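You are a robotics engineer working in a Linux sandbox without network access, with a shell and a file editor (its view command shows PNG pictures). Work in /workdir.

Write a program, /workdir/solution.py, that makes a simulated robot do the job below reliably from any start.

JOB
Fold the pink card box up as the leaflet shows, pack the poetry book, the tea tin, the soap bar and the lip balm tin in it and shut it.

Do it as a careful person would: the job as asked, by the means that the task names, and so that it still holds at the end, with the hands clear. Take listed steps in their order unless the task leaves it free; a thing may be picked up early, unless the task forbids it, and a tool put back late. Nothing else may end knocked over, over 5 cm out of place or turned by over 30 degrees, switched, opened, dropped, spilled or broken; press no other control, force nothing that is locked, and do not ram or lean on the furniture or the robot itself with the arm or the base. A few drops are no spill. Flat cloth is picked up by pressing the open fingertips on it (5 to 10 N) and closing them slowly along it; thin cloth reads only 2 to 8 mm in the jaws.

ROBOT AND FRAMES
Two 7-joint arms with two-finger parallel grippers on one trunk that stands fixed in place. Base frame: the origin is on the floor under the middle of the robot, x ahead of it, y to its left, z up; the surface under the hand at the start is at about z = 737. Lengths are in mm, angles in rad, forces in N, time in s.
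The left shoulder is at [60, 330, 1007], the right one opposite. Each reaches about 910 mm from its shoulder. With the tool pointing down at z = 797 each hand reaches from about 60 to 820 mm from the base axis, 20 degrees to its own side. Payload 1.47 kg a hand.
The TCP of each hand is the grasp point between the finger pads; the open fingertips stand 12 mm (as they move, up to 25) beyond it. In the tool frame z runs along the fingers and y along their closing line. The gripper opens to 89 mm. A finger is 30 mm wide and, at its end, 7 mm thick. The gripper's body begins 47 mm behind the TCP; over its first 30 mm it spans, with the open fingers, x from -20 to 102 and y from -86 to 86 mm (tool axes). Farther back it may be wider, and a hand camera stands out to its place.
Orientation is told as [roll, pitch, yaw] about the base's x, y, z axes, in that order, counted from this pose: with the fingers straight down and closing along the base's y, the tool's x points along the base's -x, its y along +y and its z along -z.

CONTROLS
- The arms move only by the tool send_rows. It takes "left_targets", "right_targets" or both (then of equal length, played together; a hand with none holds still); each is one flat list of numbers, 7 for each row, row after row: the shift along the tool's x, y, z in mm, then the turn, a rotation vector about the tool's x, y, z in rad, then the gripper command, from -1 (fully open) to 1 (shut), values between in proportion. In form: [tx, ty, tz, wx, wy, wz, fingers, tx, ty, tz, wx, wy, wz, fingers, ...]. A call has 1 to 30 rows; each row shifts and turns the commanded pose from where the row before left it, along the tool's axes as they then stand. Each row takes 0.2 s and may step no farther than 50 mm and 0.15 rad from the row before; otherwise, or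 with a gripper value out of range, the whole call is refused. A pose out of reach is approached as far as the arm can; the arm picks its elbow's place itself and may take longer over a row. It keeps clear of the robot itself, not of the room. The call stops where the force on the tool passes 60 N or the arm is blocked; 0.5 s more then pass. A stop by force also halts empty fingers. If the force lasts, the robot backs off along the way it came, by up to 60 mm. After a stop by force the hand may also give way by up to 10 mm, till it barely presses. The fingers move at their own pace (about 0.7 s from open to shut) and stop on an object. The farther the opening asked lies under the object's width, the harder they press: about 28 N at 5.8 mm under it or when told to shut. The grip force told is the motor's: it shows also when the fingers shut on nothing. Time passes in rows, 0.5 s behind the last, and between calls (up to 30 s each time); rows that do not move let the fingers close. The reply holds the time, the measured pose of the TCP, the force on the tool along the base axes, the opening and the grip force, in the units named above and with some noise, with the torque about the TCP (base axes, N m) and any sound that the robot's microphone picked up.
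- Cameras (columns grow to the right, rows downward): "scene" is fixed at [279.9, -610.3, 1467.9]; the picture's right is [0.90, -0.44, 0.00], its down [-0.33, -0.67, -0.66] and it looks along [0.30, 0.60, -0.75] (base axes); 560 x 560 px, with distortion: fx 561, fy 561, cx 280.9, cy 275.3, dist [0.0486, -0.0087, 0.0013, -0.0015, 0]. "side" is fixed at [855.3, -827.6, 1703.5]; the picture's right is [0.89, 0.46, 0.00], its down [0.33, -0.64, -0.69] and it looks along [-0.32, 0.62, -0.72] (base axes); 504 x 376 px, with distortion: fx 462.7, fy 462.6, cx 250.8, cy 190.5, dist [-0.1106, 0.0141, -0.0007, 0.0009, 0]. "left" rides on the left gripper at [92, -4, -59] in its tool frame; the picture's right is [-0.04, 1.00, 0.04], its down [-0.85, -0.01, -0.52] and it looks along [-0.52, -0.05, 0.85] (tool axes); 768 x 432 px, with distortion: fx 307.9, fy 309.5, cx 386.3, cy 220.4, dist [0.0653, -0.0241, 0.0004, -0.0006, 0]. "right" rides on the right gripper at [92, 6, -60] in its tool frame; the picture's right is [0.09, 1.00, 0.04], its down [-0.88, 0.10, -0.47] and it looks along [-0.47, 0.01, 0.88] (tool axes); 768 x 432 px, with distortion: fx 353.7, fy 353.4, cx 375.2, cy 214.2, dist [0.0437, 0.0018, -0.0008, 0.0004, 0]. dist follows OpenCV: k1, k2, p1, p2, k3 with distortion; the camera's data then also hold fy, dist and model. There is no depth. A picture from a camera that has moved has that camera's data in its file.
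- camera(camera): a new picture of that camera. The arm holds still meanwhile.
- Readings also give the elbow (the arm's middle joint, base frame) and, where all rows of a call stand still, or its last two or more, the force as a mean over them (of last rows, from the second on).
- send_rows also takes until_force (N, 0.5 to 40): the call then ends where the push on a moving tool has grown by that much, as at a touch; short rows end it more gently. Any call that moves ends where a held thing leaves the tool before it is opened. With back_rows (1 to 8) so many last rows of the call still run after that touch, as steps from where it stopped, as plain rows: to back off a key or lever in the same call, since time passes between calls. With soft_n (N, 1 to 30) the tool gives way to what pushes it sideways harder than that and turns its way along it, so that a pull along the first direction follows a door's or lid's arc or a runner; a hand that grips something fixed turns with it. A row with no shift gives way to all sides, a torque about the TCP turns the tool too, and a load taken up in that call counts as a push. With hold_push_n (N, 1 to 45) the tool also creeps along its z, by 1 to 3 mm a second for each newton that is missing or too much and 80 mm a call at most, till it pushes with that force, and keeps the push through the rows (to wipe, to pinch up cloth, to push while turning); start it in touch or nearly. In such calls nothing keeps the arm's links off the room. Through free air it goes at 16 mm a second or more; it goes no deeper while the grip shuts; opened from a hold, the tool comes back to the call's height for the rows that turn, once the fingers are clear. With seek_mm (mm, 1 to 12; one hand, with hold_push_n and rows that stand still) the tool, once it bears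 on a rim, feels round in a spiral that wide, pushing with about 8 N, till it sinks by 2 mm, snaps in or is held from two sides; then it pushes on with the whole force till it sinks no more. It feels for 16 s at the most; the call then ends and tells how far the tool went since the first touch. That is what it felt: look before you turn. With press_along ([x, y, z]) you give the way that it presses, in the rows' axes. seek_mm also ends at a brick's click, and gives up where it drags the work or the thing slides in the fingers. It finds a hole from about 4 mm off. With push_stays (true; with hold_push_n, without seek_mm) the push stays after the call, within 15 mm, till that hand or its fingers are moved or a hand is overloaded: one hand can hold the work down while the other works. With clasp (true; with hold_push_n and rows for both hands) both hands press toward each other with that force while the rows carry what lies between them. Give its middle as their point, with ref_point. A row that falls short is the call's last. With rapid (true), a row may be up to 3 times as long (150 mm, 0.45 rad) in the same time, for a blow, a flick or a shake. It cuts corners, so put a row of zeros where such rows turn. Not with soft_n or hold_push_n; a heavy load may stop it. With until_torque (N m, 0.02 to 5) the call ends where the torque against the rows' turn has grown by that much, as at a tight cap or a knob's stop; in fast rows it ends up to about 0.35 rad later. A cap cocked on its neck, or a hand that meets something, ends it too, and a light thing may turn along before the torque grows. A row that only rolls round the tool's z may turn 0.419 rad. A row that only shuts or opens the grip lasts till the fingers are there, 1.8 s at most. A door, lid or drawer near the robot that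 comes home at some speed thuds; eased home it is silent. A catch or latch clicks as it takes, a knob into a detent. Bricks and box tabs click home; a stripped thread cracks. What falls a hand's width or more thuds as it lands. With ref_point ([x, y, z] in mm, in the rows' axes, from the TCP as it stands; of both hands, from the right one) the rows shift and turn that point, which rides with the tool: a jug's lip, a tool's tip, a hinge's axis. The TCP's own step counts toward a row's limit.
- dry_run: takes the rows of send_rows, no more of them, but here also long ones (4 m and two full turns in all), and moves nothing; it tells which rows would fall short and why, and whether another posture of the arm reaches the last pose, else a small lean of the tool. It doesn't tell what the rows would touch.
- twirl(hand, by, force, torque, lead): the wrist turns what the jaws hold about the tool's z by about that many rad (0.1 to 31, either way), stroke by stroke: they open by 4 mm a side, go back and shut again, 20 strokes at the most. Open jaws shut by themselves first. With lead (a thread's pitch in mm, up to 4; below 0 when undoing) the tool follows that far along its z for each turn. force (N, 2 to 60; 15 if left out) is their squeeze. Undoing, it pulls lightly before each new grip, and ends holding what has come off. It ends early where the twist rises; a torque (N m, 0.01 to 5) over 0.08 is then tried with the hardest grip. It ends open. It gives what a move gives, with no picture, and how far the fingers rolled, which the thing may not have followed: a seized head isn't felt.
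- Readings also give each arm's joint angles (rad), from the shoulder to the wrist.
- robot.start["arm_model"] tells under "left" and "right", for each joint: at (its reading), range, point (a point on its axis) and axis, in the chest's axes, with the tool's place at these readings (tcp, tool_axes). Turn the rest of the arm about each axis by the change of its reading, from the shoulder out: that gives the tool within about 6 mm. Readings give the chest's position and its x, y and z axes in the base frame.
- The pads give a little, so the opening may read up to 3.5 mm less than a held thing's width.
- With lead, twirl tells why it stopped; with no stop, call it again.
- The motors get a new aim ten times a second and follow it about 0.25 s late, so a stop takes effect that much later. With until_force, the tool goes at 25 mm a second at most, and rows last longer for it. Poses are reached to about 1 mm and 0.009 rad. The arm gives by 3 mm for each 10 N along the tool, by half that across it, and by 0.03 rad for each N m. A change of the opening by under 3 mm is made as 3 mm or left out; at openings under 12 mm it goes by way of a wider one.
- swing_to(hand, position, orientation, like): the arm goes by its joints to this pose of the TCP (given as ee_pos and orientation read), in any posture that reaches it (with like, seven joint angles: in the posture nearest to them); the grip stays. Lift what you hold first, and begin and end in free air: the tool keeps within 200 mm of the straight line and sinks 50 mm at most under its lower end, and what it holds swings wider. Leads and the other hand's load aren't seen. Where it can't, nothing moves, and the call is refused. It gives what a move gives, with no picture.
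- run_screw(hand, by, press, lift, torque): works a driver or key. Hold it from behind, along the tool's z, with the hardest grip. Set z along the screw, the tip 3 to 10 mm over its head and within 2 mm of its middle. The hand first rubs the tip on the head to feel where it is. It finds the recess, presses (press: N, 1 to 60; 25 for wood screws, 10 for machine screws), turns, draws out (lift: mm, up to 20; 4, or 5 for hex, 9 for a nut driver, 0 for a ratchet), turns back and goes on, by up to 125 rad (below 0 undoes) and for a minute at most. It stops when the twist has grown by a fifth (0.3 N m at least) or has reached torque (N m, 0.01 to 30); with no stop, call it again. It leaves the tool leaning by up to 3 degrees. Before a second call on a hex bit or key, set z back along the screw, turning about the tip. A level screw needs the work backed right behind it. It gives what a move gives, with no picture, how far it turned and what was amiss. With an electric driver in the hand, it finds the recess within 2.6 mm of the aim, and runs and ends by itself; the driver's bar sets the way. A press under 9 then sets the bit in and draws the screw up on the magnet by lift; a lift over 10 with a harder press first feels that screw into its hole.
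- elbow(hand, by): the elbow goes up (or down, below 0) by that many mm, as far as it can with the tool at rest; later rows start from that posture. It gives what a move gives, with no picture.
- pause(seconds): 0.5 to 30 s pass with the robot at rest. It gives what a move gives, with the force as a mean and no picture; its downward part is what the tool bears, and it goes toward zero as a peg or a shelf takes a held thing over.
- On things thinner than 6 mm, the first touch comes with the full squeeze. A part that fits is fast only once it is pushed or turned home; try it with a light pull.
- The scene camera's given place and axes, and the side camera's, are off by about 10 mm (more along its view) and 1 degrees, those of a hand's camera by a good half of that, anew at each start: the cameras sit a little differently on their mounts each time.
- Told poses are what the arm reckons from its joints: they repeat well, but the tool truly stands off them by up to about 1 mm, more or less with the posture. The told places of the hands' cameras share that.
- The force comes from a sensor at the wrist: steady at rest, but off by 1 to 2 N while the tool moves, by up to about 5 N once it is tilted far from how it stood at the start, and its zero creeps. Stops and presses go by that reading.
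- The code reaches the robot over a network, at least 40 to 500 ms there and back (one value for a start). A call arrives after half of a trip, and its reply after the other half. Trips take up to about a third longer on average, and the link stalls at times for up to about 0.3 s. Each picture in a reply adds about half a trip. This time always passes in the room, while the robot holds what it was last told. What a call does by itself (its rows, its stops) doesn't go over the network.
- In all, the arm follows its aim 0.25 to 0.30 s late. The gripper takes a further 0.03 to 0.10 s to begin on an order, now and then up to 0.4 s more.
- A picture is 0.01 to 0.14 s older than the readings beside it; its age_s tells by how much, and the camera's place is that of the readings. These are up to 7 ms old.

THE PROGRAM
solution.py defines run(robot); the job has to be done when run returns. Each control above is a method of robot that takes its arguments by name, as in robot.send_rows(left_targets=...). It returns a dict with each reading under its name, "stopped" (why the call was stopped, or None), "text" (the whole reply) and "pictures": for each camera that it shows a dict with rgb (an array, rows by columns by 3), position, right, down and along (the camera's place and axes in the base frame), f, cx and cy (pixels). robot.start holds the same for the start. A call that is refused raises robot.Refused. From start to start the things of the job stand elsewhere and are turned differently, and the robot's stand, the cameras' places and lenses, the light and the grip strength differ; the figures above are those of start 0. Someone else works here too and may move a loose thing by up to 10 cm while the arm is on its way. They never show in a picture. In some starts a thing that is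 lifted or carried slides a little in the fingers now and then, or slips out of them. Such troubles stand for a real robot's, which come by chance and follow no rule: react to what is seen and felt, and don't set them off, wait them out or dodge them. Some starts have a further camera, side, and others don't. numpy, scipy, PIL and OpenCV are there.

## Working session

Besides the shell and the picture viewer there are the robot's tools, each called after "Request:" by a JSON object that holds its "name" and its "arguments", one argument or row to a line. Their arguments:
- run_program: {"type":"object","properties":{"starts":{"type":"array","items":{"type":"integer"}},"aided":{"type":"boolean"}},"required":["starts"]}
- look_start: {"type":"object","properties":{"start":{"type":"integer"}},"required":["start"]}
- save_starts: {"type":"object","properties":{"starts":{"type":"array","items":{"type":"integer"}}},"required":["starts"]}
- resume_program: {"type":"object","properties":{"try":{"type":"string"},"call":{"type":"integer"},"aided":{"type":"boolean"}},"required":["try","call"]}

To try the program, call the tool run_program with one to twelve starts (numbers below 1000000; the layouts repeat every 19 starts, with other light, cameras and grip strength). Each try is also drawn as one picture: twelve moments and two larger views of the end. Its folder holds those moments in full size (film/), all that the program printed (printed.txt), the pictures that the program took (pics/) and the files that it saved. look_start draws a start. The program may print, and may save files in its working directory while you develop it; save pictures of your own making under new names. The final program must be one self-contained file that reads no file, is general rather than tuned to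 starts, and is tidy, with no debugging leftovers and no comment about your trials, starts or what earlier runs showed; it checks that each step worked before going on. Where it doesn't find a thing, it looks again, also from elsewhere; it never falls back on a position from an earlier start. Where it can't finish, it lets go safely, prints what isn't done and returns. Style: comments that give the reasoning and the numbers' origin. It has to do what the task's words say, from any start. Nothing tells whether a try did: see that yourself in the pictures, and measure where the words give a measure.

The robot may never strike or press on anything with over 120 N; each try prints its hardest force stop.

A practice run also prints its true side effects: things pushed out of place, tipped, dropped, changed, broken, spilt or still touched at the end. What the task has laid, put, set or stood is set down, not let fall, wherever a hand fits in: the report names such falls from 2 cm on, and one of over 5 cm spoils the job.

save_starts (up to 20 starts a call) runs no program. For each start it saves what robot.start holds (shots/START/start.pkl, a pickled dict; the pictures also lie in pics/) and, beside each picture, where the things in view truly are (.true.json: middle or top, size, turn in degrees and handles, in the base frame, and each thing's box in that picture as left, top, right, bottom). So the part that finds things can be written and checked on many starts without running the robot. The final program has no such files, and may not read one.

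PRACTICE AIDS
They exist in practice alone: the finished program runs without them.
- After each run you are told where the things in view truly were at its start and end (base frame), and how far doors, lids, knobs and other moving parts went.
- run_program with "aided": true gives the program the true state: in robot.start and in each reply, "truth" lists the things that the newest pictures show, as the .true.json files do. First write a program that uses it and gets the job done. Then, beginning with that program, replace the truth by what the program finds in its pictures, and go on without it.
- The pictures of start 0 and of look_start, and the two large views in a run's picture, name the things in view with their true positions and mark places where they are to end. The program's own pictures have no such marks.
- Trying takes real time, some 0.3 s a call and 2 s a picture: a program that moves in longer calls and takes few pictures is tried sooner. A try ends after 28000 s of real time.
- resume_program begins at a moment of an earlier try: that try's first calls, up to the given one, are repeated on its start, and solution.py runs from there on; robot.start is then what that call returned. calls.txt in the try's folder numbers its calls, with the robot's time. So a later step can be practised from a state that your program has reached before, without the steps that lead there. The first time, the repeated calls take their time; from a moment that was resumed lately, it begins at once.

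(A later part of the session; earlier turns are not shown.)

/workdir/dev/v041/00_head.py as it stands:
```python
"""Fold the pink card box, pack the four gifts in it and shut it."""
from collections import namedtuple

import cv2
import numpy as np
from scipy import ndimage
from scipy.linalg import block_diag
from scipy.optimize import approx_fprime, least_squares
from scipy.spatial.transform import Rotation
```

View /workdir/runs/057_start1072/film.png

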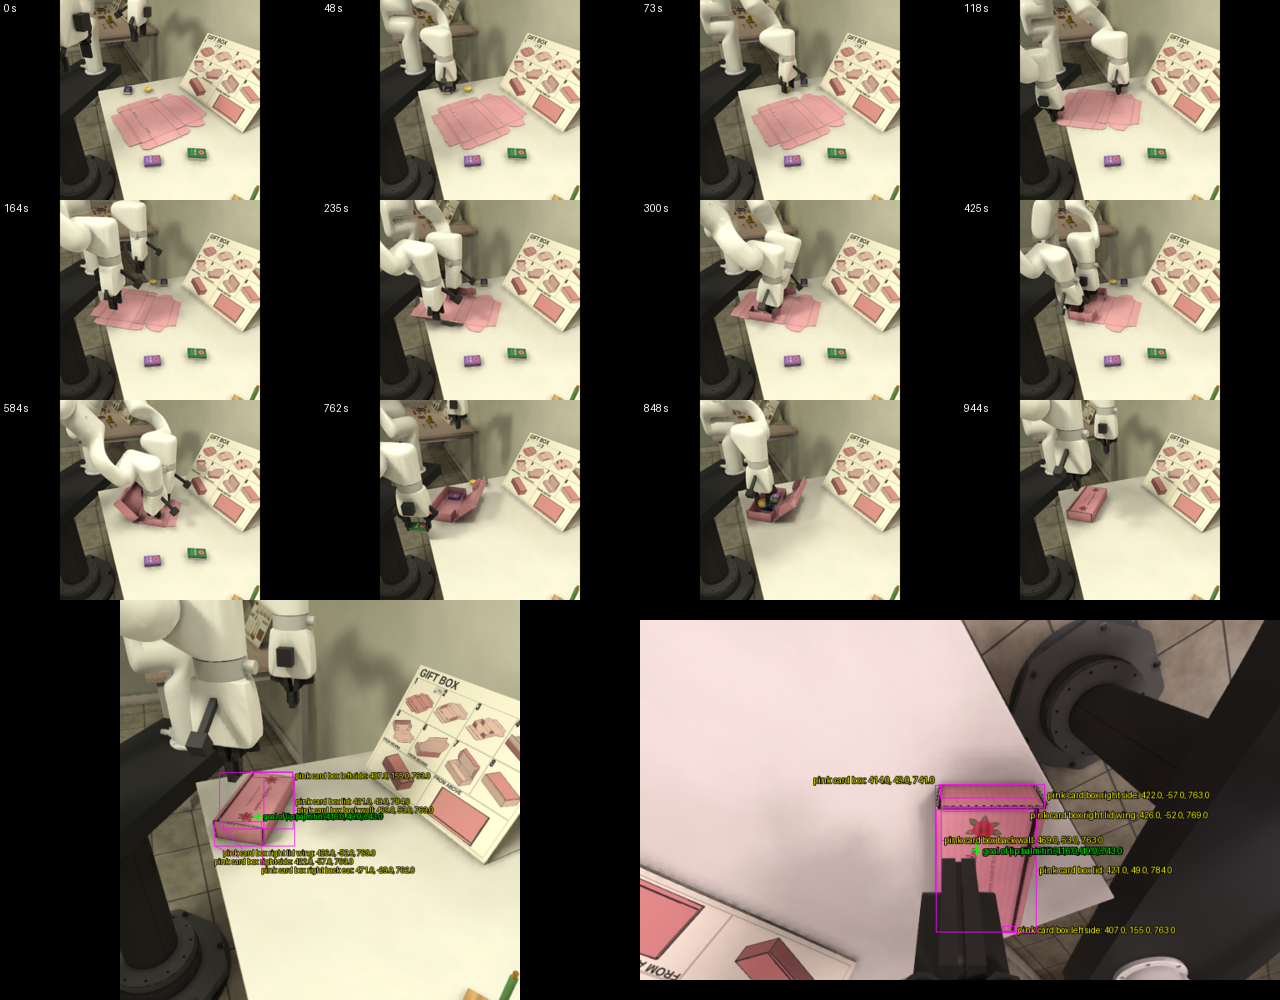

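```bash
cd /workdir && wc -l src/*.py && cat dev/build.sh
```

```text
   13 src/00_head.py
  267 src/10_motion.py
   81 src/20_shape.py
  307 src/30_vision.py
  251 src/35_bench.py
  349 src/40_fold.py
  223 src/50_carry.py
  138 src/60_place.py
   83 src/70_run.py
 1712 total
#!/bin/bash
# usage: build.sh [experiment file]   (no argument: final, debug lines stripped)
cd /workdir
if [ -z "$1" ]; then cat src/*.py | grep -v '#D$' > solution.py
else cat src/*.py dev/dbg.py "$@" > solution.py; fi
python -c "import ast;ast.parse(open('/workdir/solution.py').read())"
```

```bash
cd /workdir && cat src/00_head.py src/10_motion.py src/20_shape.py
```

```text
"""Fold the pink card box, pack the four gifts in it and shut it."""
from collections import namedtuple
from contextlib import suppress
from functools import partial
from itertools import product

import cv2
import numpy as np
from scipy import ndimage
from scipy.linalg import block_diag
from scipy.optimize import approx_fprime, least_squares
from scipy.spatial.transform import Rotation

# ----------------------------------------------------------------------------
# Geometry and motion
# ----------------------------------------------------------------------------

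HANDS = ('left', 'right')
OPEN = 88.7                          # widest opening of a gripper
TOOL_DOWN = np.diag([-1., 1., -1.])  # the tool's axes at orientation [0, 0, 0]
SHOULDER = {'left': np.array([60, 330, 1007]), 'right': np.array([60, -330, 1007])}
# From the arm model: the wrist's centre lies 247 mm behind the TCP and 76 mm off the
# tool's axis, and 636 mm from the shoulder with the arm stretched.
WRIST_BACK, WRIST_ASIDE, STRETCHED = 247, 76, 636
EASY_POSTURE = np.array([.3, -.3, 0, 2.1, 0, 1.3, .3])  # either arm's joints, elbow up and tool down
# The arm is a spring. Besides the give that is told for the tool, each joint gives
# (rad for each N m, fitted to the gap between commanded and measured poses under load).
JOINT_GIVE = np.array([.6, 1, 1.4, 1.25, 2.2, 1.5, 0]) * 1e-3

Pose = namedtuple('Pose', 'pos rot width')


class Unfinished(Exception):
    """A step could not be made to work."""


def sind(deg):
    return np.sin(np.radians(deg))


def cosd(deg):
    return np.cos(np.radians(deg))


def wrap(deg, period=360):
    return (deg + period / 2) % period - period / 2


def unit(deg):
    return np.array([cosd(deg), sind(deg)])


def bearing(vec):
    return np.degrees(np.arctan2(vec[1], vec[0]))


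def turn(vec_deg):
    return Rotation.from_rotvec(np.radians(vec_deg)).as_matrix()


def tip_length(width):
    """Fingertips beyond the TCP: they swing on 55 mm links, 12 mm open to 25 mm shut."""
    return np.sqrt(55 ** 2 - (width / 2 - 8.9) ** 2) - 30.04


def raised(pose, by):
    return pose._replace(pos=pose.pos + [0, 0, by])


def spare_reach(hand, pose):
    x, y, z = (SHOULDER[hand] - pose.pos) @ pose.rot
    return STRETCHED - np.hypot(np.hypot(x, y) - WRIST_ASIDE, z + WRIST_BACK)


def within_reach(hand, pose):
    """The pose, drawn toward the shoulder if the arm would be nearly stretched."""
    lacking = max(8 - spare_reach(hand, pose), 0)
    homeward = unit(bearing(SHOULDER[hand] - pose.pos))
    return pose._replace(pos=pose.pos + [*lacking * homeward, 0])


class Frame:
    """Axes (u, v, h) on the table top: u at `yaw` degrees, h upward."""

    def __init__(self, origin, yaw):
        self.origin = np.array(origin, float)
        self.yaw = float(wrap(yaw))
        self.axes = turn([0, 0, yaw])

    def base(self, local):
        return self.origin + np.asarray(local, float) @ self.axes.T

    def local(self, point):
        return (np.asarray(point, float) - self.origin) @ self.axes

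    def pose(self, tip, heading=90, lean=(0, 0), width=0, pad=None):
        """The tool pose that puts the fingertips at `tip`.

        heading: where the hand's camera stands out to, in degrees from u.
        lean: degrees by which the hand's top leans toward u and toward v.
        pad: if given, `tip` means the inner edge of the finger on that side.
        """
        rot = turn([-lean[1], lean[0], 0]) @ turn([0, 0, heading - 180]) @ TOOL_DOWN
        side = 0 if pad is None else np.sign(rot[:2, 1] @ pad) * width / 2
        tcp = np.asarray(tip, float) - rot @ [0, side, tip_length(width)]
        return Pose(self.base(tcp), self.axes @ rot, width)


class Arms:
    """Moves the hands through absolute poses.

    Rows are relative to the commanded pose, which is never told, so it is kept
    here and set from the readings after a stop and whenever a hand is free.
    """

    def __init__(self, robot):
        self.robot = robot
        self.reply = robot.start
        self.model = robot.start.get('arm_model')
        self.model = self.model or dbg.model  #D
        if 'left_ee_pos' not in self.reply: self.reply = robot.pause(seconds=.5)  #D
        self.bias = dict.fromkeys(HANDS, 0)  # how much higher a hand stands than it reads
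        self.aim = {hand: self.measured(hand) for hand in HANDS}
        self.clicked = False  # whether the box's tabs have been heard to go home

    def measured(self, hand):
        rot = Rotation.from_euler('xyz', self.reply[hand + '_orientation']).as_matrix()
        pos = np.add(self.reply[hand + '_ee_pos'], [0, 0, self.bias[hand]])
        return Pose(pos, rot @ TOOL_DOWN, self.reply[hand + '_width'])

    def tip(self, hand):
        pos, rot, width = self.measured(hand)
        return pos + rot[:, 2] * tip_length(width)

    def force(self, hand):
        return np.array(self.reply[hand + '_ft_force'], float)

    def resync(self, hand):
        self.aim[hand] = self.measured(hand)._replace(width=self.aim[hand].width)

    def miss(self, hand, pose):
        """How far the hand is from `pose`, in mm; a turn counts at a 100 mm radius."""
        now = self.measured(hand)
        angle = Rotation.from_matrix(now.rot.T @ pose.rot).magnitude()
        return max(np.linalg.norm(now.pos - pose.pos), 100 * angle)

    def _jacobian(self, hand):
        """Shift (m) and turn of the TCP for a turn of each joint, as the arm stands."""
        model = self.model[hand]
        tcp = self.measured(hand).pos - self.reply['chest position']
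        angles = np.subtract(self.reply[hand + '_joint angles'], model['at'])
        rot, shift, columns = np.eye(3), np.zeros(3), []
        for axis, point, angle in zip(model['axis'], model['point'], angles):
            axis, point = rot @ axis, rot @ point + shift
            columns.append([*np.cross(axis, tcp - point) / 1000, *axis])
            spin = turn(axis * np.degrees(angle))
            rot, shift = spin @ rot, spin @ (shift - point) + point
        return np.transpose(columns)

    def braced(self, hand, pose, force):
        """The pose to command so that the hand stands at `pose` with `force` on its tips."""
        along = pose.rot[:, 2]
        torque = np.cross(along * tip_length(pose.width), force) / 1000
        jacobian = self._jacobian(hand)
        give = jacobian @ (JOINT_GIVE * (jacobian.T @ [*force, *torque]))
        shift = 1000 * give[:3] + .18 * force + .08 * along * (along @ force)
        twist = give[3:] + .03 * torque
        return Pose(pose.pos - shift, turn(-np.degrees(twist)) @ pose.rot, pose.width)

    def wait(self, seconds):
        self.reply = self.robot.pause(seconds=seconds)
        self.clicked |= 'click' in self.reply['text']

    def settle(self, hands):
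        """Let free hands come to rest, and reckon on from where they then are."""
        self.wait(.5)
        for hand in hands:
            self.resync(hand)

    def _sample(self, paths, step, spin):
        """Cut the paths into rows, so that the hands reach their waypoints together."""
        paths = {hand: [path] if isinstance(path, Pose) else list(path)
                 for hand, path in paths.items()}
        chains = {hand: [self.aim[hand]] for hand in paths}
        for k in range(max(map(len, paths.values()))):
            legs, count = {}, 1
            for hand, path in paths.items():
                a, b = chains[hand][-1], path[min(k, len(path) - 1)]
                swing = Rotation.from_matrix(a.rot.T @ b.rot).as_rotvec(degrees=True)
                legs[hand] = a, b, swing
                count = max(count, np.linalg.norm(b.pos - a.pos) / step,
                            np.linalg.norm(swing) / spin)
            shares = np.linspace(0, 1, int(np.ceil(count)) + 1)[1:]
            for hand, (a, b, swing) in legs.items():
                chains[hand] += [Pose(a.pos + f * (b.pos - a.pos), a.rot @ turn(f * swing), b.width)
                                 for f in shares]
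        return {hand: chain[1:] for hand, chain in chains.items()}

    def _rows(self, hand, poses):
        rows, a = [], self.aim[hand]
        for b in poses:
            rows += [*(a.rot.T @ (b.pos - a.pos)),
                     *Rotation.from_matrix(a.rot.T @ b.rot).as_rotvec(),
                     1 - 2 * np.clip(b.width / OPEN, 0, 1)]
            a = b
        return [float(x) for x in rows]

    def move(self, paths, step=40, spin=7.5, settle=0, **options):
        """Go through {hand: poses} at `step` mm and `spin` degrees a row; False if stopped."""
        chains = {hand: chain + chain[-1:] * settle
                  for hand, chain in self._sample(paths, step, spin).items()}
        for first in range(0, len(next(iter(chains.values()))), 30):
            part = {hand: chain[first:first + 30] for hand, chain in chains.items()}
            targets = {hand + '_targets': self._rows(hand, poses) for hand, poses in part.items()}
            self.reply = self.robot.send_rows(**targets, **options)
            self.clicked |= 'click' in self.reply['text']
            for hand, poses in part.items():
                self.aim[hand] = poses[-1]
            if self.reply['stopped']:
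                for hand in HANDS:
                    self.resync(hand)
                return False
            if 'out of reach' in self.reply['text']:
                for hand in part:
                    self.resync(hand)
                return False
        return True

    def _swing(self, hand, goal):
        """Waypoints to `goal` that roll the way round that joint 7 has room for."""
        pos, rot, _ = self.aim[hand]
        sign = 1 if hand == 'left' else -1
        axis = np.cross(rot[:, 2], goal.rot[:, 2])
        sine = max(np.linalg.norm(axis), 1e-9)
        tilt = axis / sine * np.degrees(np.arctan2(sine, rot[:, 2] @ goal.rot[:, 2]))
        roll = Rotation.from_matrix((turn(tilt) @ rot).T @ goal.rot).as_rotvec(degrees=True)[2]

        def azimuth(p, r):
            return bearing(p - WRIST_BACK * r[:, 2] - SHOULDER[hand])

        joint = (np.degrees(self.reply[hand + '_joint angles'][6])
                 - sign * (azimuth(goal.pos, goal.rot) - azimuth(pos, rot)))
        roll = min((roll, roll + 360, roll - 360), key=lambda a: abs(joint - sign * a))
        return [Pose(pos + f * (goal.pos - pos), turn(f * tilt) @ rot @ turn([0, 0, f * roll]),
                     goal.width) for f in (.25, .5, .75, 1)]

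    def _raise_elbow(self, hand):
        """Left to itself, the elbow sags aside till it meets the trunk or joint 7 runs out."""
        pos, rot, _ = self.measured(hand)
        aside = unit(bearing(pos - WRIST_BACK * rot[:, 2] - SHOULDER[hand]) + 90)
        if abs((self.reply[hand + '_elbow'] - SHOULDER[hand])[:2] @ aside) > 130:
            dbg.elbow(self, hand, aside)  #D
            self.reply = self.robot.elbow(hand=hand, by=250)
            dbg.elbow(self, hand, aside)  #D

    def twisted(self, hand):
        """Whether shoulder or wrist have flipped over, which costs the arm much of its reach."""
        return np.abs(self.reply[hand + '_joint angles'] - EASY_POSTURE)[:6].max() > 1.75

    def untwist(self, hand):
        pos, rot, _ = self.measured(hand)
        orientation = Rotation.from_matrix(rot @ TOOL_DOWN).as_euler('xyz')
        self.reply = self.robot.swing_to(hand=hand, position=pos.tolist(),
                                         orientation=orientation.tolist(), like=EASY_POSTURE.tolist())
        self.resync(hand)

    def fly(self, goals, step=40):
        """Go through free air to {hand: pose}; False if a hand does not get there."""
        for allowed in 1.5, 2, 3:
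            self.move({hand: self._swing(hand, goal) if self.miss(hand, goal) > 100 else goal
                       for hand, goal in goals.items()}, step, settle=1)
            for hand in goals:
                self._raise_elbow(hand)
            goals = {hand: goal for hand, goal in goals.items() if self.miss(hand, goal) > allowed}
            if not goals:
                return True
            dbg.log('  fly miss', {h: round(float(self.miss(h, g)), 1) for h, g in goals.items()})  #D
            self.settle(goals)
        return False


# ----------------------------------------------------------------------------
# The box's shape
# ----------------------------------------------------------------------------

# The box's frame: u to its right, v toward the lid, h up, from the floor's middle on
# the table. The sizes are measured on the flat blank; creases lie in the middle of
# the card's thickness.
CARD = 3
SIDE_U, WALL_V, EAR_V, WALL = 106.5, 54.2, 51, 43
WING_U, WING_V, WING = 102, 158.5, 35
LID, FLAP_V, FLAP = 98.4, 195.4, 35
MIDDLE_V = 42  # the middle of the whole blank
SIGN = {'left': -1, 'right': 1}  # the side of the box, along u, that a hand works on
OTHER = {'left': 'right', 'right': 'left'}
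OUTWARD = {'left': 180, 'right': 0}


def cut_panels():
    """name: (the panel that it hangs on, outline anticlockwise from its crease's one end)."""
    def mirrored(half):
        return [(-u, v) for u, v in half[::-1]]

    panels = {}
    for name, parent, half in (
            ('floor', None, [(SIDE_U, -WALL_V), (SIDE_U, WALL_V)]),
            ('front wall', 'floor', [(-108, -WALL_V), (-108, -97)]),
            ('wall top', 'front wall', [(-104.5, -97), (-104.5, -104)]),
            ('inner wall', 'wall top', [(-104.5, -104), (-101.5, -146), (-76, -146),
                                        (-72, -149), (-46, -149), (-42, -146)]),
            ('back wall', 'floor', [(108, WALL_V), (108, 97)]),
            ('lid', 'back wall', [(WING_U, 97), (WING_U, FLAP_V)]),
            ('flap', 'lid', [(97, FLAP_V), (86, FLAP_V + FLAP)])):
        panels[name] = parent, half + mirrored(half)
    for name, parent, outline in (
            ('side', 'floor', [(SIDE_U, -EAR_V), (149.7, -EAR_V), (149.7, EAR_V), (SIDE_U, EAR_V)]),
            ('front ear', '{} side', [(109, -EAR_V), (109, -107), (137.5, -107), (148, -85),
                                      (148, -EAR_V)]),
            ('back ear', '{} side', [(148, EAR_V), (148, 79), (137.5, 101), (109, 101),
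                                     (109, EAR_V)]),
            ('wing', 'lid', [(WING_U, 101), (110, 102.5), (120, 114), (137, 141), (137, 175),
                             (WING_U, 188)])):
        panels['right ' + name] = parent.format('right'), outline
        panels['left ' + name] = parent.format('left'), mirrored(outline)
    return {name: (parent, np.array([(u, v, CARD / 2) for u, v in outline]))
            for name, (parent, outline) in panels.items()}


PANELS = cut_panels()


def centred(middle, yaw):
    """The frame of a blank that lies with its middle at `middle`."""
    return Frame(Frame(middle, yaw).base([0, -MIDDLE_V, 0]), yaw)


def fold_up(bends):
    """Each panel's corners and normal, with the creases bent by {name: degrees}.

    Under 'tray', the back crease is bent with the lid, not the floor, on the table.
    """
    tray, crease = bends.get('tray', 0), np.array([0, WALL_V, CARD / 2])
    bends = {**bends, 'back wall': bends.get('back wall', 0) + tray}
    tipped = turn([-tray, 0, 0])
    placed = {None: (tipped, crease - tipped @ crease)}
    for name, (parent, corners) in PANELS.items():
        rot, shift = placed[parent]
        if name in bends:
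            axis = corners[0] - corners[-1]
            spin = turn(axis / np.linalg.norm(axis) * bends[name])
            rot, shift = rot @ spin, shift + rot @ (corners[0] - spin @ corners[0])
        placed[name] = rot, shift
        yield corners @ rot.T + shift, rot[:, 2]


def faces(box, bends, eye):
    """The corners, in the base frame, of each panel's face that looks toward `eye`."""
    eye = box.local(eye)
    return [box.base(corners + CARD / 2 * normal * np.sign((eye - corners[0]) @ normal))
            for corners, normal in fold_up(bends)]
```

```bash
cd /workdir && cat src/30_vision.py
```

```text
# ----------------------------------------------------------------------------
# Seeing
# ----------------------------------------------------------------------------

def disc(radius):
    size = 2 * int(round(radius)) + 1
    return cv2.getStructuringElement(cv2.MORPH_ELLIPSE, (size, size))


def grown(mask, radius):
    """The mask grown by `radius` pixels, or shrunk if that is below 0."""
    change = cv2.dilate if radius > 0 else cv2.erode
    return change(mask.astype(np.uint8), disc(abs(radius))) > 0


def filled(shape, polygons):
    mask = np.zeros(shape, np.uint8)
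    for polygon in polygons:
        cv2.fillPoly(mask, [np.round(polygon).astype(np.int32)], 1)
    return mask > 0


def sample(image, pixels, outside=0):
    return ndimage.map_coordinates(image, [pixels[..., 1], pixels[..., 0]], float, 1, cval=outside)


def tint(rgb):
    """Red and blue against green. Shade does not change it, and a colour cast only shifts it."""
    logs = np.log(rgb.astype(np.float32) + 8)
    return logs[..., [0, 2]] - logs[..., [1]]


def coloured(tints, hues, least):
    hue = np.degrees(np.arctan2(tints[..., 1], tints[..., 0]))
    return ((hue - hues[0]) % 360 < hues[1] - hues[0]) & (np.linalg.norm(tints, axis=-1) > least)


class Camera:
    """What is learnt of a hand's camera: its colour cast and the error of its told place."""

    def __init__(self, pictures):
        pixels = np.concatenate([cv2.blur(picture['rgb'], (5, 5))[::4, ::4].reshape(-1, 3)
                                 for picture in pictures])
        pixels = pixels[pixels.max(axis=1) < 230]  # not overexposed
        brightest = pixels[pixels[:, 1] >= np.percentile(pixels[:, 1], 90)]  # the white table
        self.cast = np.median(tint(brightest), axis=0)
        self.error = np.zeros(6)  # shift (mm) and turn (degrees) in the camera's axes


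class View:
    """A picture, sorted into pink card, bare table and whatever may hide either."""

    def __init__(self, picture, camera):
        self.picture, self.camera = picture, camera
        self.lens = np.array([[picture['f'], 0, picture['cx']],
                              [0, picture.get('fy', picture['f']), picture['cy']], [0, 0, 1]])
        self.distortion = np.array(picture.get('dist', np.zeros(5)), float)
        rgb = cv2.GaussianBlur(picture['rgb'].astype(np.float32), (0, 0), .7)
        self.shape = rgb.shape[:2]
        full = rgb > 240  # such a channel is brighter than it reads, which pales the tint
        self.tint = np.clip(tint(rgb) - camera.cast, np.where(full[..., [0, 2]], 0, -np.inf),
                            np.where(full[..., [1]], 0, np.inf))
        least = np.where(full[..., 0], .06, .12)  # half the card's tint
        self.light = rgb[..., 1] / np.percentile(rgb[..., 1], 90)
        # Unlike the tint, the excess of red falls off evenly across a blurred border,
        # whether the white table or the card's dark cut edge lies beyond it.
        red = self.light * np.expm1(self.tint[..., 0])
        self.card = (coloured(self.tint, (-25, 42), least) & (self.light > .15)
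                     & (red > cv2.dilate(red, disc(3)) / 2))
        self.bare = (np.linalg.norm(self.tint, axis=-1) < least) & (self.light > .4)
        self.hidden = grown(grown(~(self.card | self.bare), -3), 6)
        inside, outside = (cv2.distanceTransform(mask.astype(np.uint8), cv2.DIST_L2, 5)
                           for mask in (self.card, ~self.card))
        self.off_card = np.where(self.card, .5 - inside, outside - .5)

    def hide(self, corners):
        """Pass over what lies behind a body, which may be as pale as the table."""
        body = filled(self.shape, [cv2.convexHull(np.float32(self.project(corners)))[:, 0]])
        self.hidden |= body
        self.bare &= ~body
        return self

    def place(self):
        """The camera's position and its axes, as columns."""
        axes = np.transpose([self.picture[name] for name in ('right', 'down', 'along')])
        error = self.camera.error
        return self.picture['position'] + axes @ error[:3], axes @ turn(error[3:])

    def project(self, points):
        eye, axes = self.place()
        local = (points - eye) @ axes
        x, y = np.moveaxis(local[..., :2] / np.maximum(local[..., 2:], 5), -1, 0)
        k1, k2, p1, p2, k3 = self.distortion
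        r2 = np.minimum(x * x + y * y, 2.5)  # the lens model ends at the picture's corners
        scale = 1 + r2 * (k1 + r2 * (k2 + r2 * k3)) + 2 * (p1 * y + p2 * x)
        return np.stack([x * scale + p2 * r2, y * scale + p1 * r2, 0 * x + 1], -1) @ self.lens[:2].T

    def ground(self, pixels, z):
        """Where the rays through these pixels meet the height z."""
        eye, axes = self.place()
        flat = cv2.undistortPoints(np.float64(pixels).reshape(-1, 1, 2), self.lens, self.distortion)
        rays = np.insert(flat[:, 0], 2, 1, axis=1) @ axes.T
        return (eye + rays * (z - eye[2]) / np.minimum(rays[:, 2:], -1e-3))[:, :2]

    def outlines(self, box, bends):
        corners = faces(box, bends, self.picture['position'])
        return np.split(self.project(np.vstack(corners)), np.cumsum([len(c) for c in corners[:-1]]))

    def rim(self, box, bends):
        """The pixels of points along all edges of the panels, and the mm that a pixel is there."""
        eye = self.picture['position']
        points = RIM @ np.vstack(faces(box, bends, eye))
        return self.project(points), np.linalg.norm(points - eye, axis=1) / self.lens[0, 0]


def rim_weights():
    """The matrix that makes points along the panels' edges out of their corners."""
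    blocks = []
    for _, corners in PANELS.values():
        own = np.eye(len(corners))
        counts = np.linalg.norm(corners - np.roll(corners, 1, axis=0), axis=1) // 4
        blocks.append([f * own[i] + (1 - f) * own[i - 1]
                       for i, count in enumerate(counts) for f in (np.arange(count) + .5) / count])
    return block_diag(*blocks)


RIM = rim_weights()


def shifted(box, change):
    return Frame(box.origin + [change[0], change[1], 0], box.yaw + change[2])


def agreement(views, box, bends):
    """Pixels of card less pixels of table, within the outline that the box would have."""
    masks = [filled(view.shape, view.outlines(box, bends)) for view in views]
    return sum(np.count_nonzero(mask & view.card) - np.count_nonzero(mask & view.bare)
               for view, mask in zip(views, masks))


def search_box(views, box, bends):
    """Slide and turn the box in ever smaller steps till it covers the pink best."""
    for step in 32, 16, 8, 4:
        changes, last = np.diag([step, step, step / 2.5]), None
        while box is not last:
            trials = [box] + [shifted(box, change) for change in (*changes, *-changes)]
            last, box = box, max(trials, key=lambda trial: agreement(views, trial, bends))
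    return box


def follow_box(views, box, before, after):
    """Roughly find a box that may have slid, and whose creases were to go from `before` to `after`.

    Where the views can't tell, a crease is taken to have gone there.
    """
    creases = [name for name in after if after[name] != before.get(name, 0)]

    def score(place, bends):
        return agreement(views, place, bends) - 6 * sum(abs(bends[n] - after[n]) for n in creases)

    found = []
    for done in (1, .5, 0) if creases else (1,):
        place = box
        bends = {name: done * after[name] + (1 - done) * before.get(name, 0) for name in after}
        for _ in range(2):
            place = search_box(views, place, bends)
            for name in creases:
                trials = [{**bends, name: a} for a in np.arange(after[name] % 5 - 30, 105, 5)]
                bends = max(trials, key=lambda trial: score(place, trial))
        found.append((place, bends))
    return max(found, key=lambda state: score(*state))


def fit_box(views, box, bends, cameras=()):
    """Lay the box's outline on the pink's border, to a fraction of a pixel.

    Fits the box's place, its bends and the errors of `cameras`. Returns the place,
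    the bends and the share of the outline in sight that lies on the border.
    """
    # How far each unknown may well be from what it is taken for, in mm or degrees.
    doubt = np.array([30, 30, 10] + [2] * len(bends) + [2, 2, 2, .2, .2, .2] * len(cameras))

    def state(x):
        for camera, error in zip(cameras, x[3 + len(bends):].reshape(-1, 6)):
            camera.error = error
        return shifted(box, x), {name: bends[name] + by for name, by in zip(bends, x[3:])}

    def gaps(x):
        rims = [view.rim(*state(x)) for view in views]
        return np.concatenate([sample(view.off_card, pixels[used]) * scale[used]
                               for view, (pixels, scale), used in zip(views, rims, in_sight)])

    def misfit(x):
        return np.append(np.tanh(gaps(x) / slack), x / doubt)  # far outliers do not pull

    x = np.zeros(len(doubt))
    for slack in 12, 5, 2.5, 1.5:
        in_sight = []
        for view in views:
            blind = grown(filled(view.shape, view.outlines(*state(x))), 3)
            blind = np.pad((grown(blind, -5) | view.hidden)[8:-8, 8:-8], 8, constant_values=True)
            in_sight.append(sample(blind, view.rim(*state(x))[0], 1) < .5)
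        x = least_squares(misfit, x, lambda x: approx_fprime(x, misfit, .05), x_scale=doubt, max_nfev=8).x
    found = np.abs(gaps(x)) < 3
    return *state(x), found.sum() / max(len(found), 100)


# hues and least: the range and the strength of a gift's tint. skirt: how far down
# from its top that colour reaches. size: its middling length and width.
Kind = namedtuple('Kind', 'hues least skirt size')
GIFTS = {'soap bar': Kind((43, 88), .25, 18, (59, 36)),
         'tea tin': Kind((195, 255), .25, 7, (62, 38)),
         'poetry book': Kind((90, 150), .22, 3, (60, 40)),
         'lip balm tin': Kind((262, 296), .4, 7, (38, 38))}
GIFT_HEIGHT = 18
Gift = namedtuple('Gift', 'middle yaw size')  # yaw: the way that its length runs


def rectangle(middle, yaw, size):
    corners = np.array([(1, 1), (-1, 1), (-1, -1), (1, -1)]) * size / 2
    return middle + corners @ [unit(yaw), unit(yaw + 90)]


def sightings(view, name, z):
    """All patches of a gift's colour and size, taken to stand on the height z."""
    kind = GIFTS[name]
    strength = np.linalg.norm(view.tint, axis=-1) * coloured(view.tint, kind.hues, kind.least)
    mask = grown(grown(strength > .45 * cv2.dilate(strength, disc(3)), -1), 1)
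    patches, _ = cv2.findContours(grown(grown(mask, 2), -2).astype(np.uint8),
                                  cv2.RETR_EXTERNAL, cv2.CHAIN_APPROX_SIMPLE)
    for patch in patches:
        hull = cv2.convexHull(patch)[:, 0]
        if cv2.contourArea(hull) < 100 or hull.min() < 2 or (hull[:, ::-1] + 3 > view.shape).any():
            continue
        # The patch's far edges are those of the top, its near ones those of the skirt's foot.
        top, foot = (np.float32(view.ground(hull, z + GIFT_HEIGHT - down)) for down in (0, kind.skirt))
        area, both = cv2.intersectConvexConvex(top, foot)
        if area > 0:
            middle, size, yaw = cv2.minAreaRect(both)
            gift = Gift(np.array(middle), yaw + 90 * (size[1] > size[0]), np.sort(size)[::-1] + 2)
            if np.abs(gift.size / kind.size - 1).max() < .25:
                yield gift


def find_gift(views, name, z, near=None):
    """The sighting that agrees best with the others, or None. `near`: where it was last."""
    found = [gift for view in views for gift in sightings(view, name, z)
             if near is None or np.linalg.norm(gift.middle - near.middle) < 130]
    return min(found, default=None, key=lambda gift: np.abs(gift.size - GIFTS[name].size).mean() / 4
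               + sum(min(np.linalg.norm(gift.middle - other.middle), 20) for other in found))


CELL = 3  # of the maps of the table, which cover all that the hands reach
GRID = np.stack(np.meshgrid(np.arange(0, 1050, CELL), np.arange(-750, 750, CELL)), -1)


def cell(points):
    return (np.asarray(points)[..., :2] - GRID[0, 0]) / CELL


def patch_of(*polygons):
    return filled(GRID.shape[:2], map(cell, polygons))


def from_above(views, masks, z):
    """The share of the views that have a cell in their mask; one alone gives a half at most."""
    total, count = 0, 1
    for view, mask in zip(views, masks):
        pixels = view.project(np.insert(GRID.astype(float), 2, z, axis=-1))
        total = total + sample(mask, pixels)
        count = count + sample(mask | (view.light > .3), pixels)  # black fingers have no vote
    return total / count


def footprint(box, bends):
    return patch_of(*(box.base(corners) for corners, _ in fold_up(bends)))


def find_box(views, z, bends):
    """Start from the widest stretch of pink and try all ways round."""
    pink = cv2.GaussianBlur(from_above(views, [view.card for view in views], z), (0, 0), 80 / CELL)
    middle = GRID.reshape(-1, 2)[np.argmax(pink)]
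    return max((search_box(views, centred([*middle, z], yaw), bends) for yaw in range(0, 360, 30)),
               key=lambda box: agreement(views, box, bends))


def map_table(views, box):
    """Masks of the table top, and of the part of it that is seen to be empty.

    Floor, wall and leaflet may be as pale as the table, but an edge parts them
    from the smooth stretch that the blank lies on.
    """
    smooth = []
    for view in views:
        shade = cv2.GaussianBlur(np.log(view.light + .05), (0, 0), 1.2)
        parts, _ = ndimage.label(grown(view.bare & (np.hypot(*np.gradient(shade)) < .012), -2))
        blank = filled(view.shape, view.outlines(box, {}))
        border = np.bincount(parts[grown(blank, 14) & (parts > 0) & (view.light > .6)], minlength=1)
        smooth.append(grown(np.isin(parts, np.flatnonzero(border > .12 * border.sum())), 4))
    blank = footprint(box, {})
    empty = grown(grown(from_above(views, smooth, box.origin[2]) > .55, -2), 2)
    parts, _ = ndimage.label(empty | grown(blank, 15 / CELL))
    empty = parts == np.median(parts[blank])
    corners = cv2.convexHull(GRID[empty & ~grown(blank, 15 / CELL)].astype(np.float32))[:, 0]
    return patch_of(corners), empty
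```

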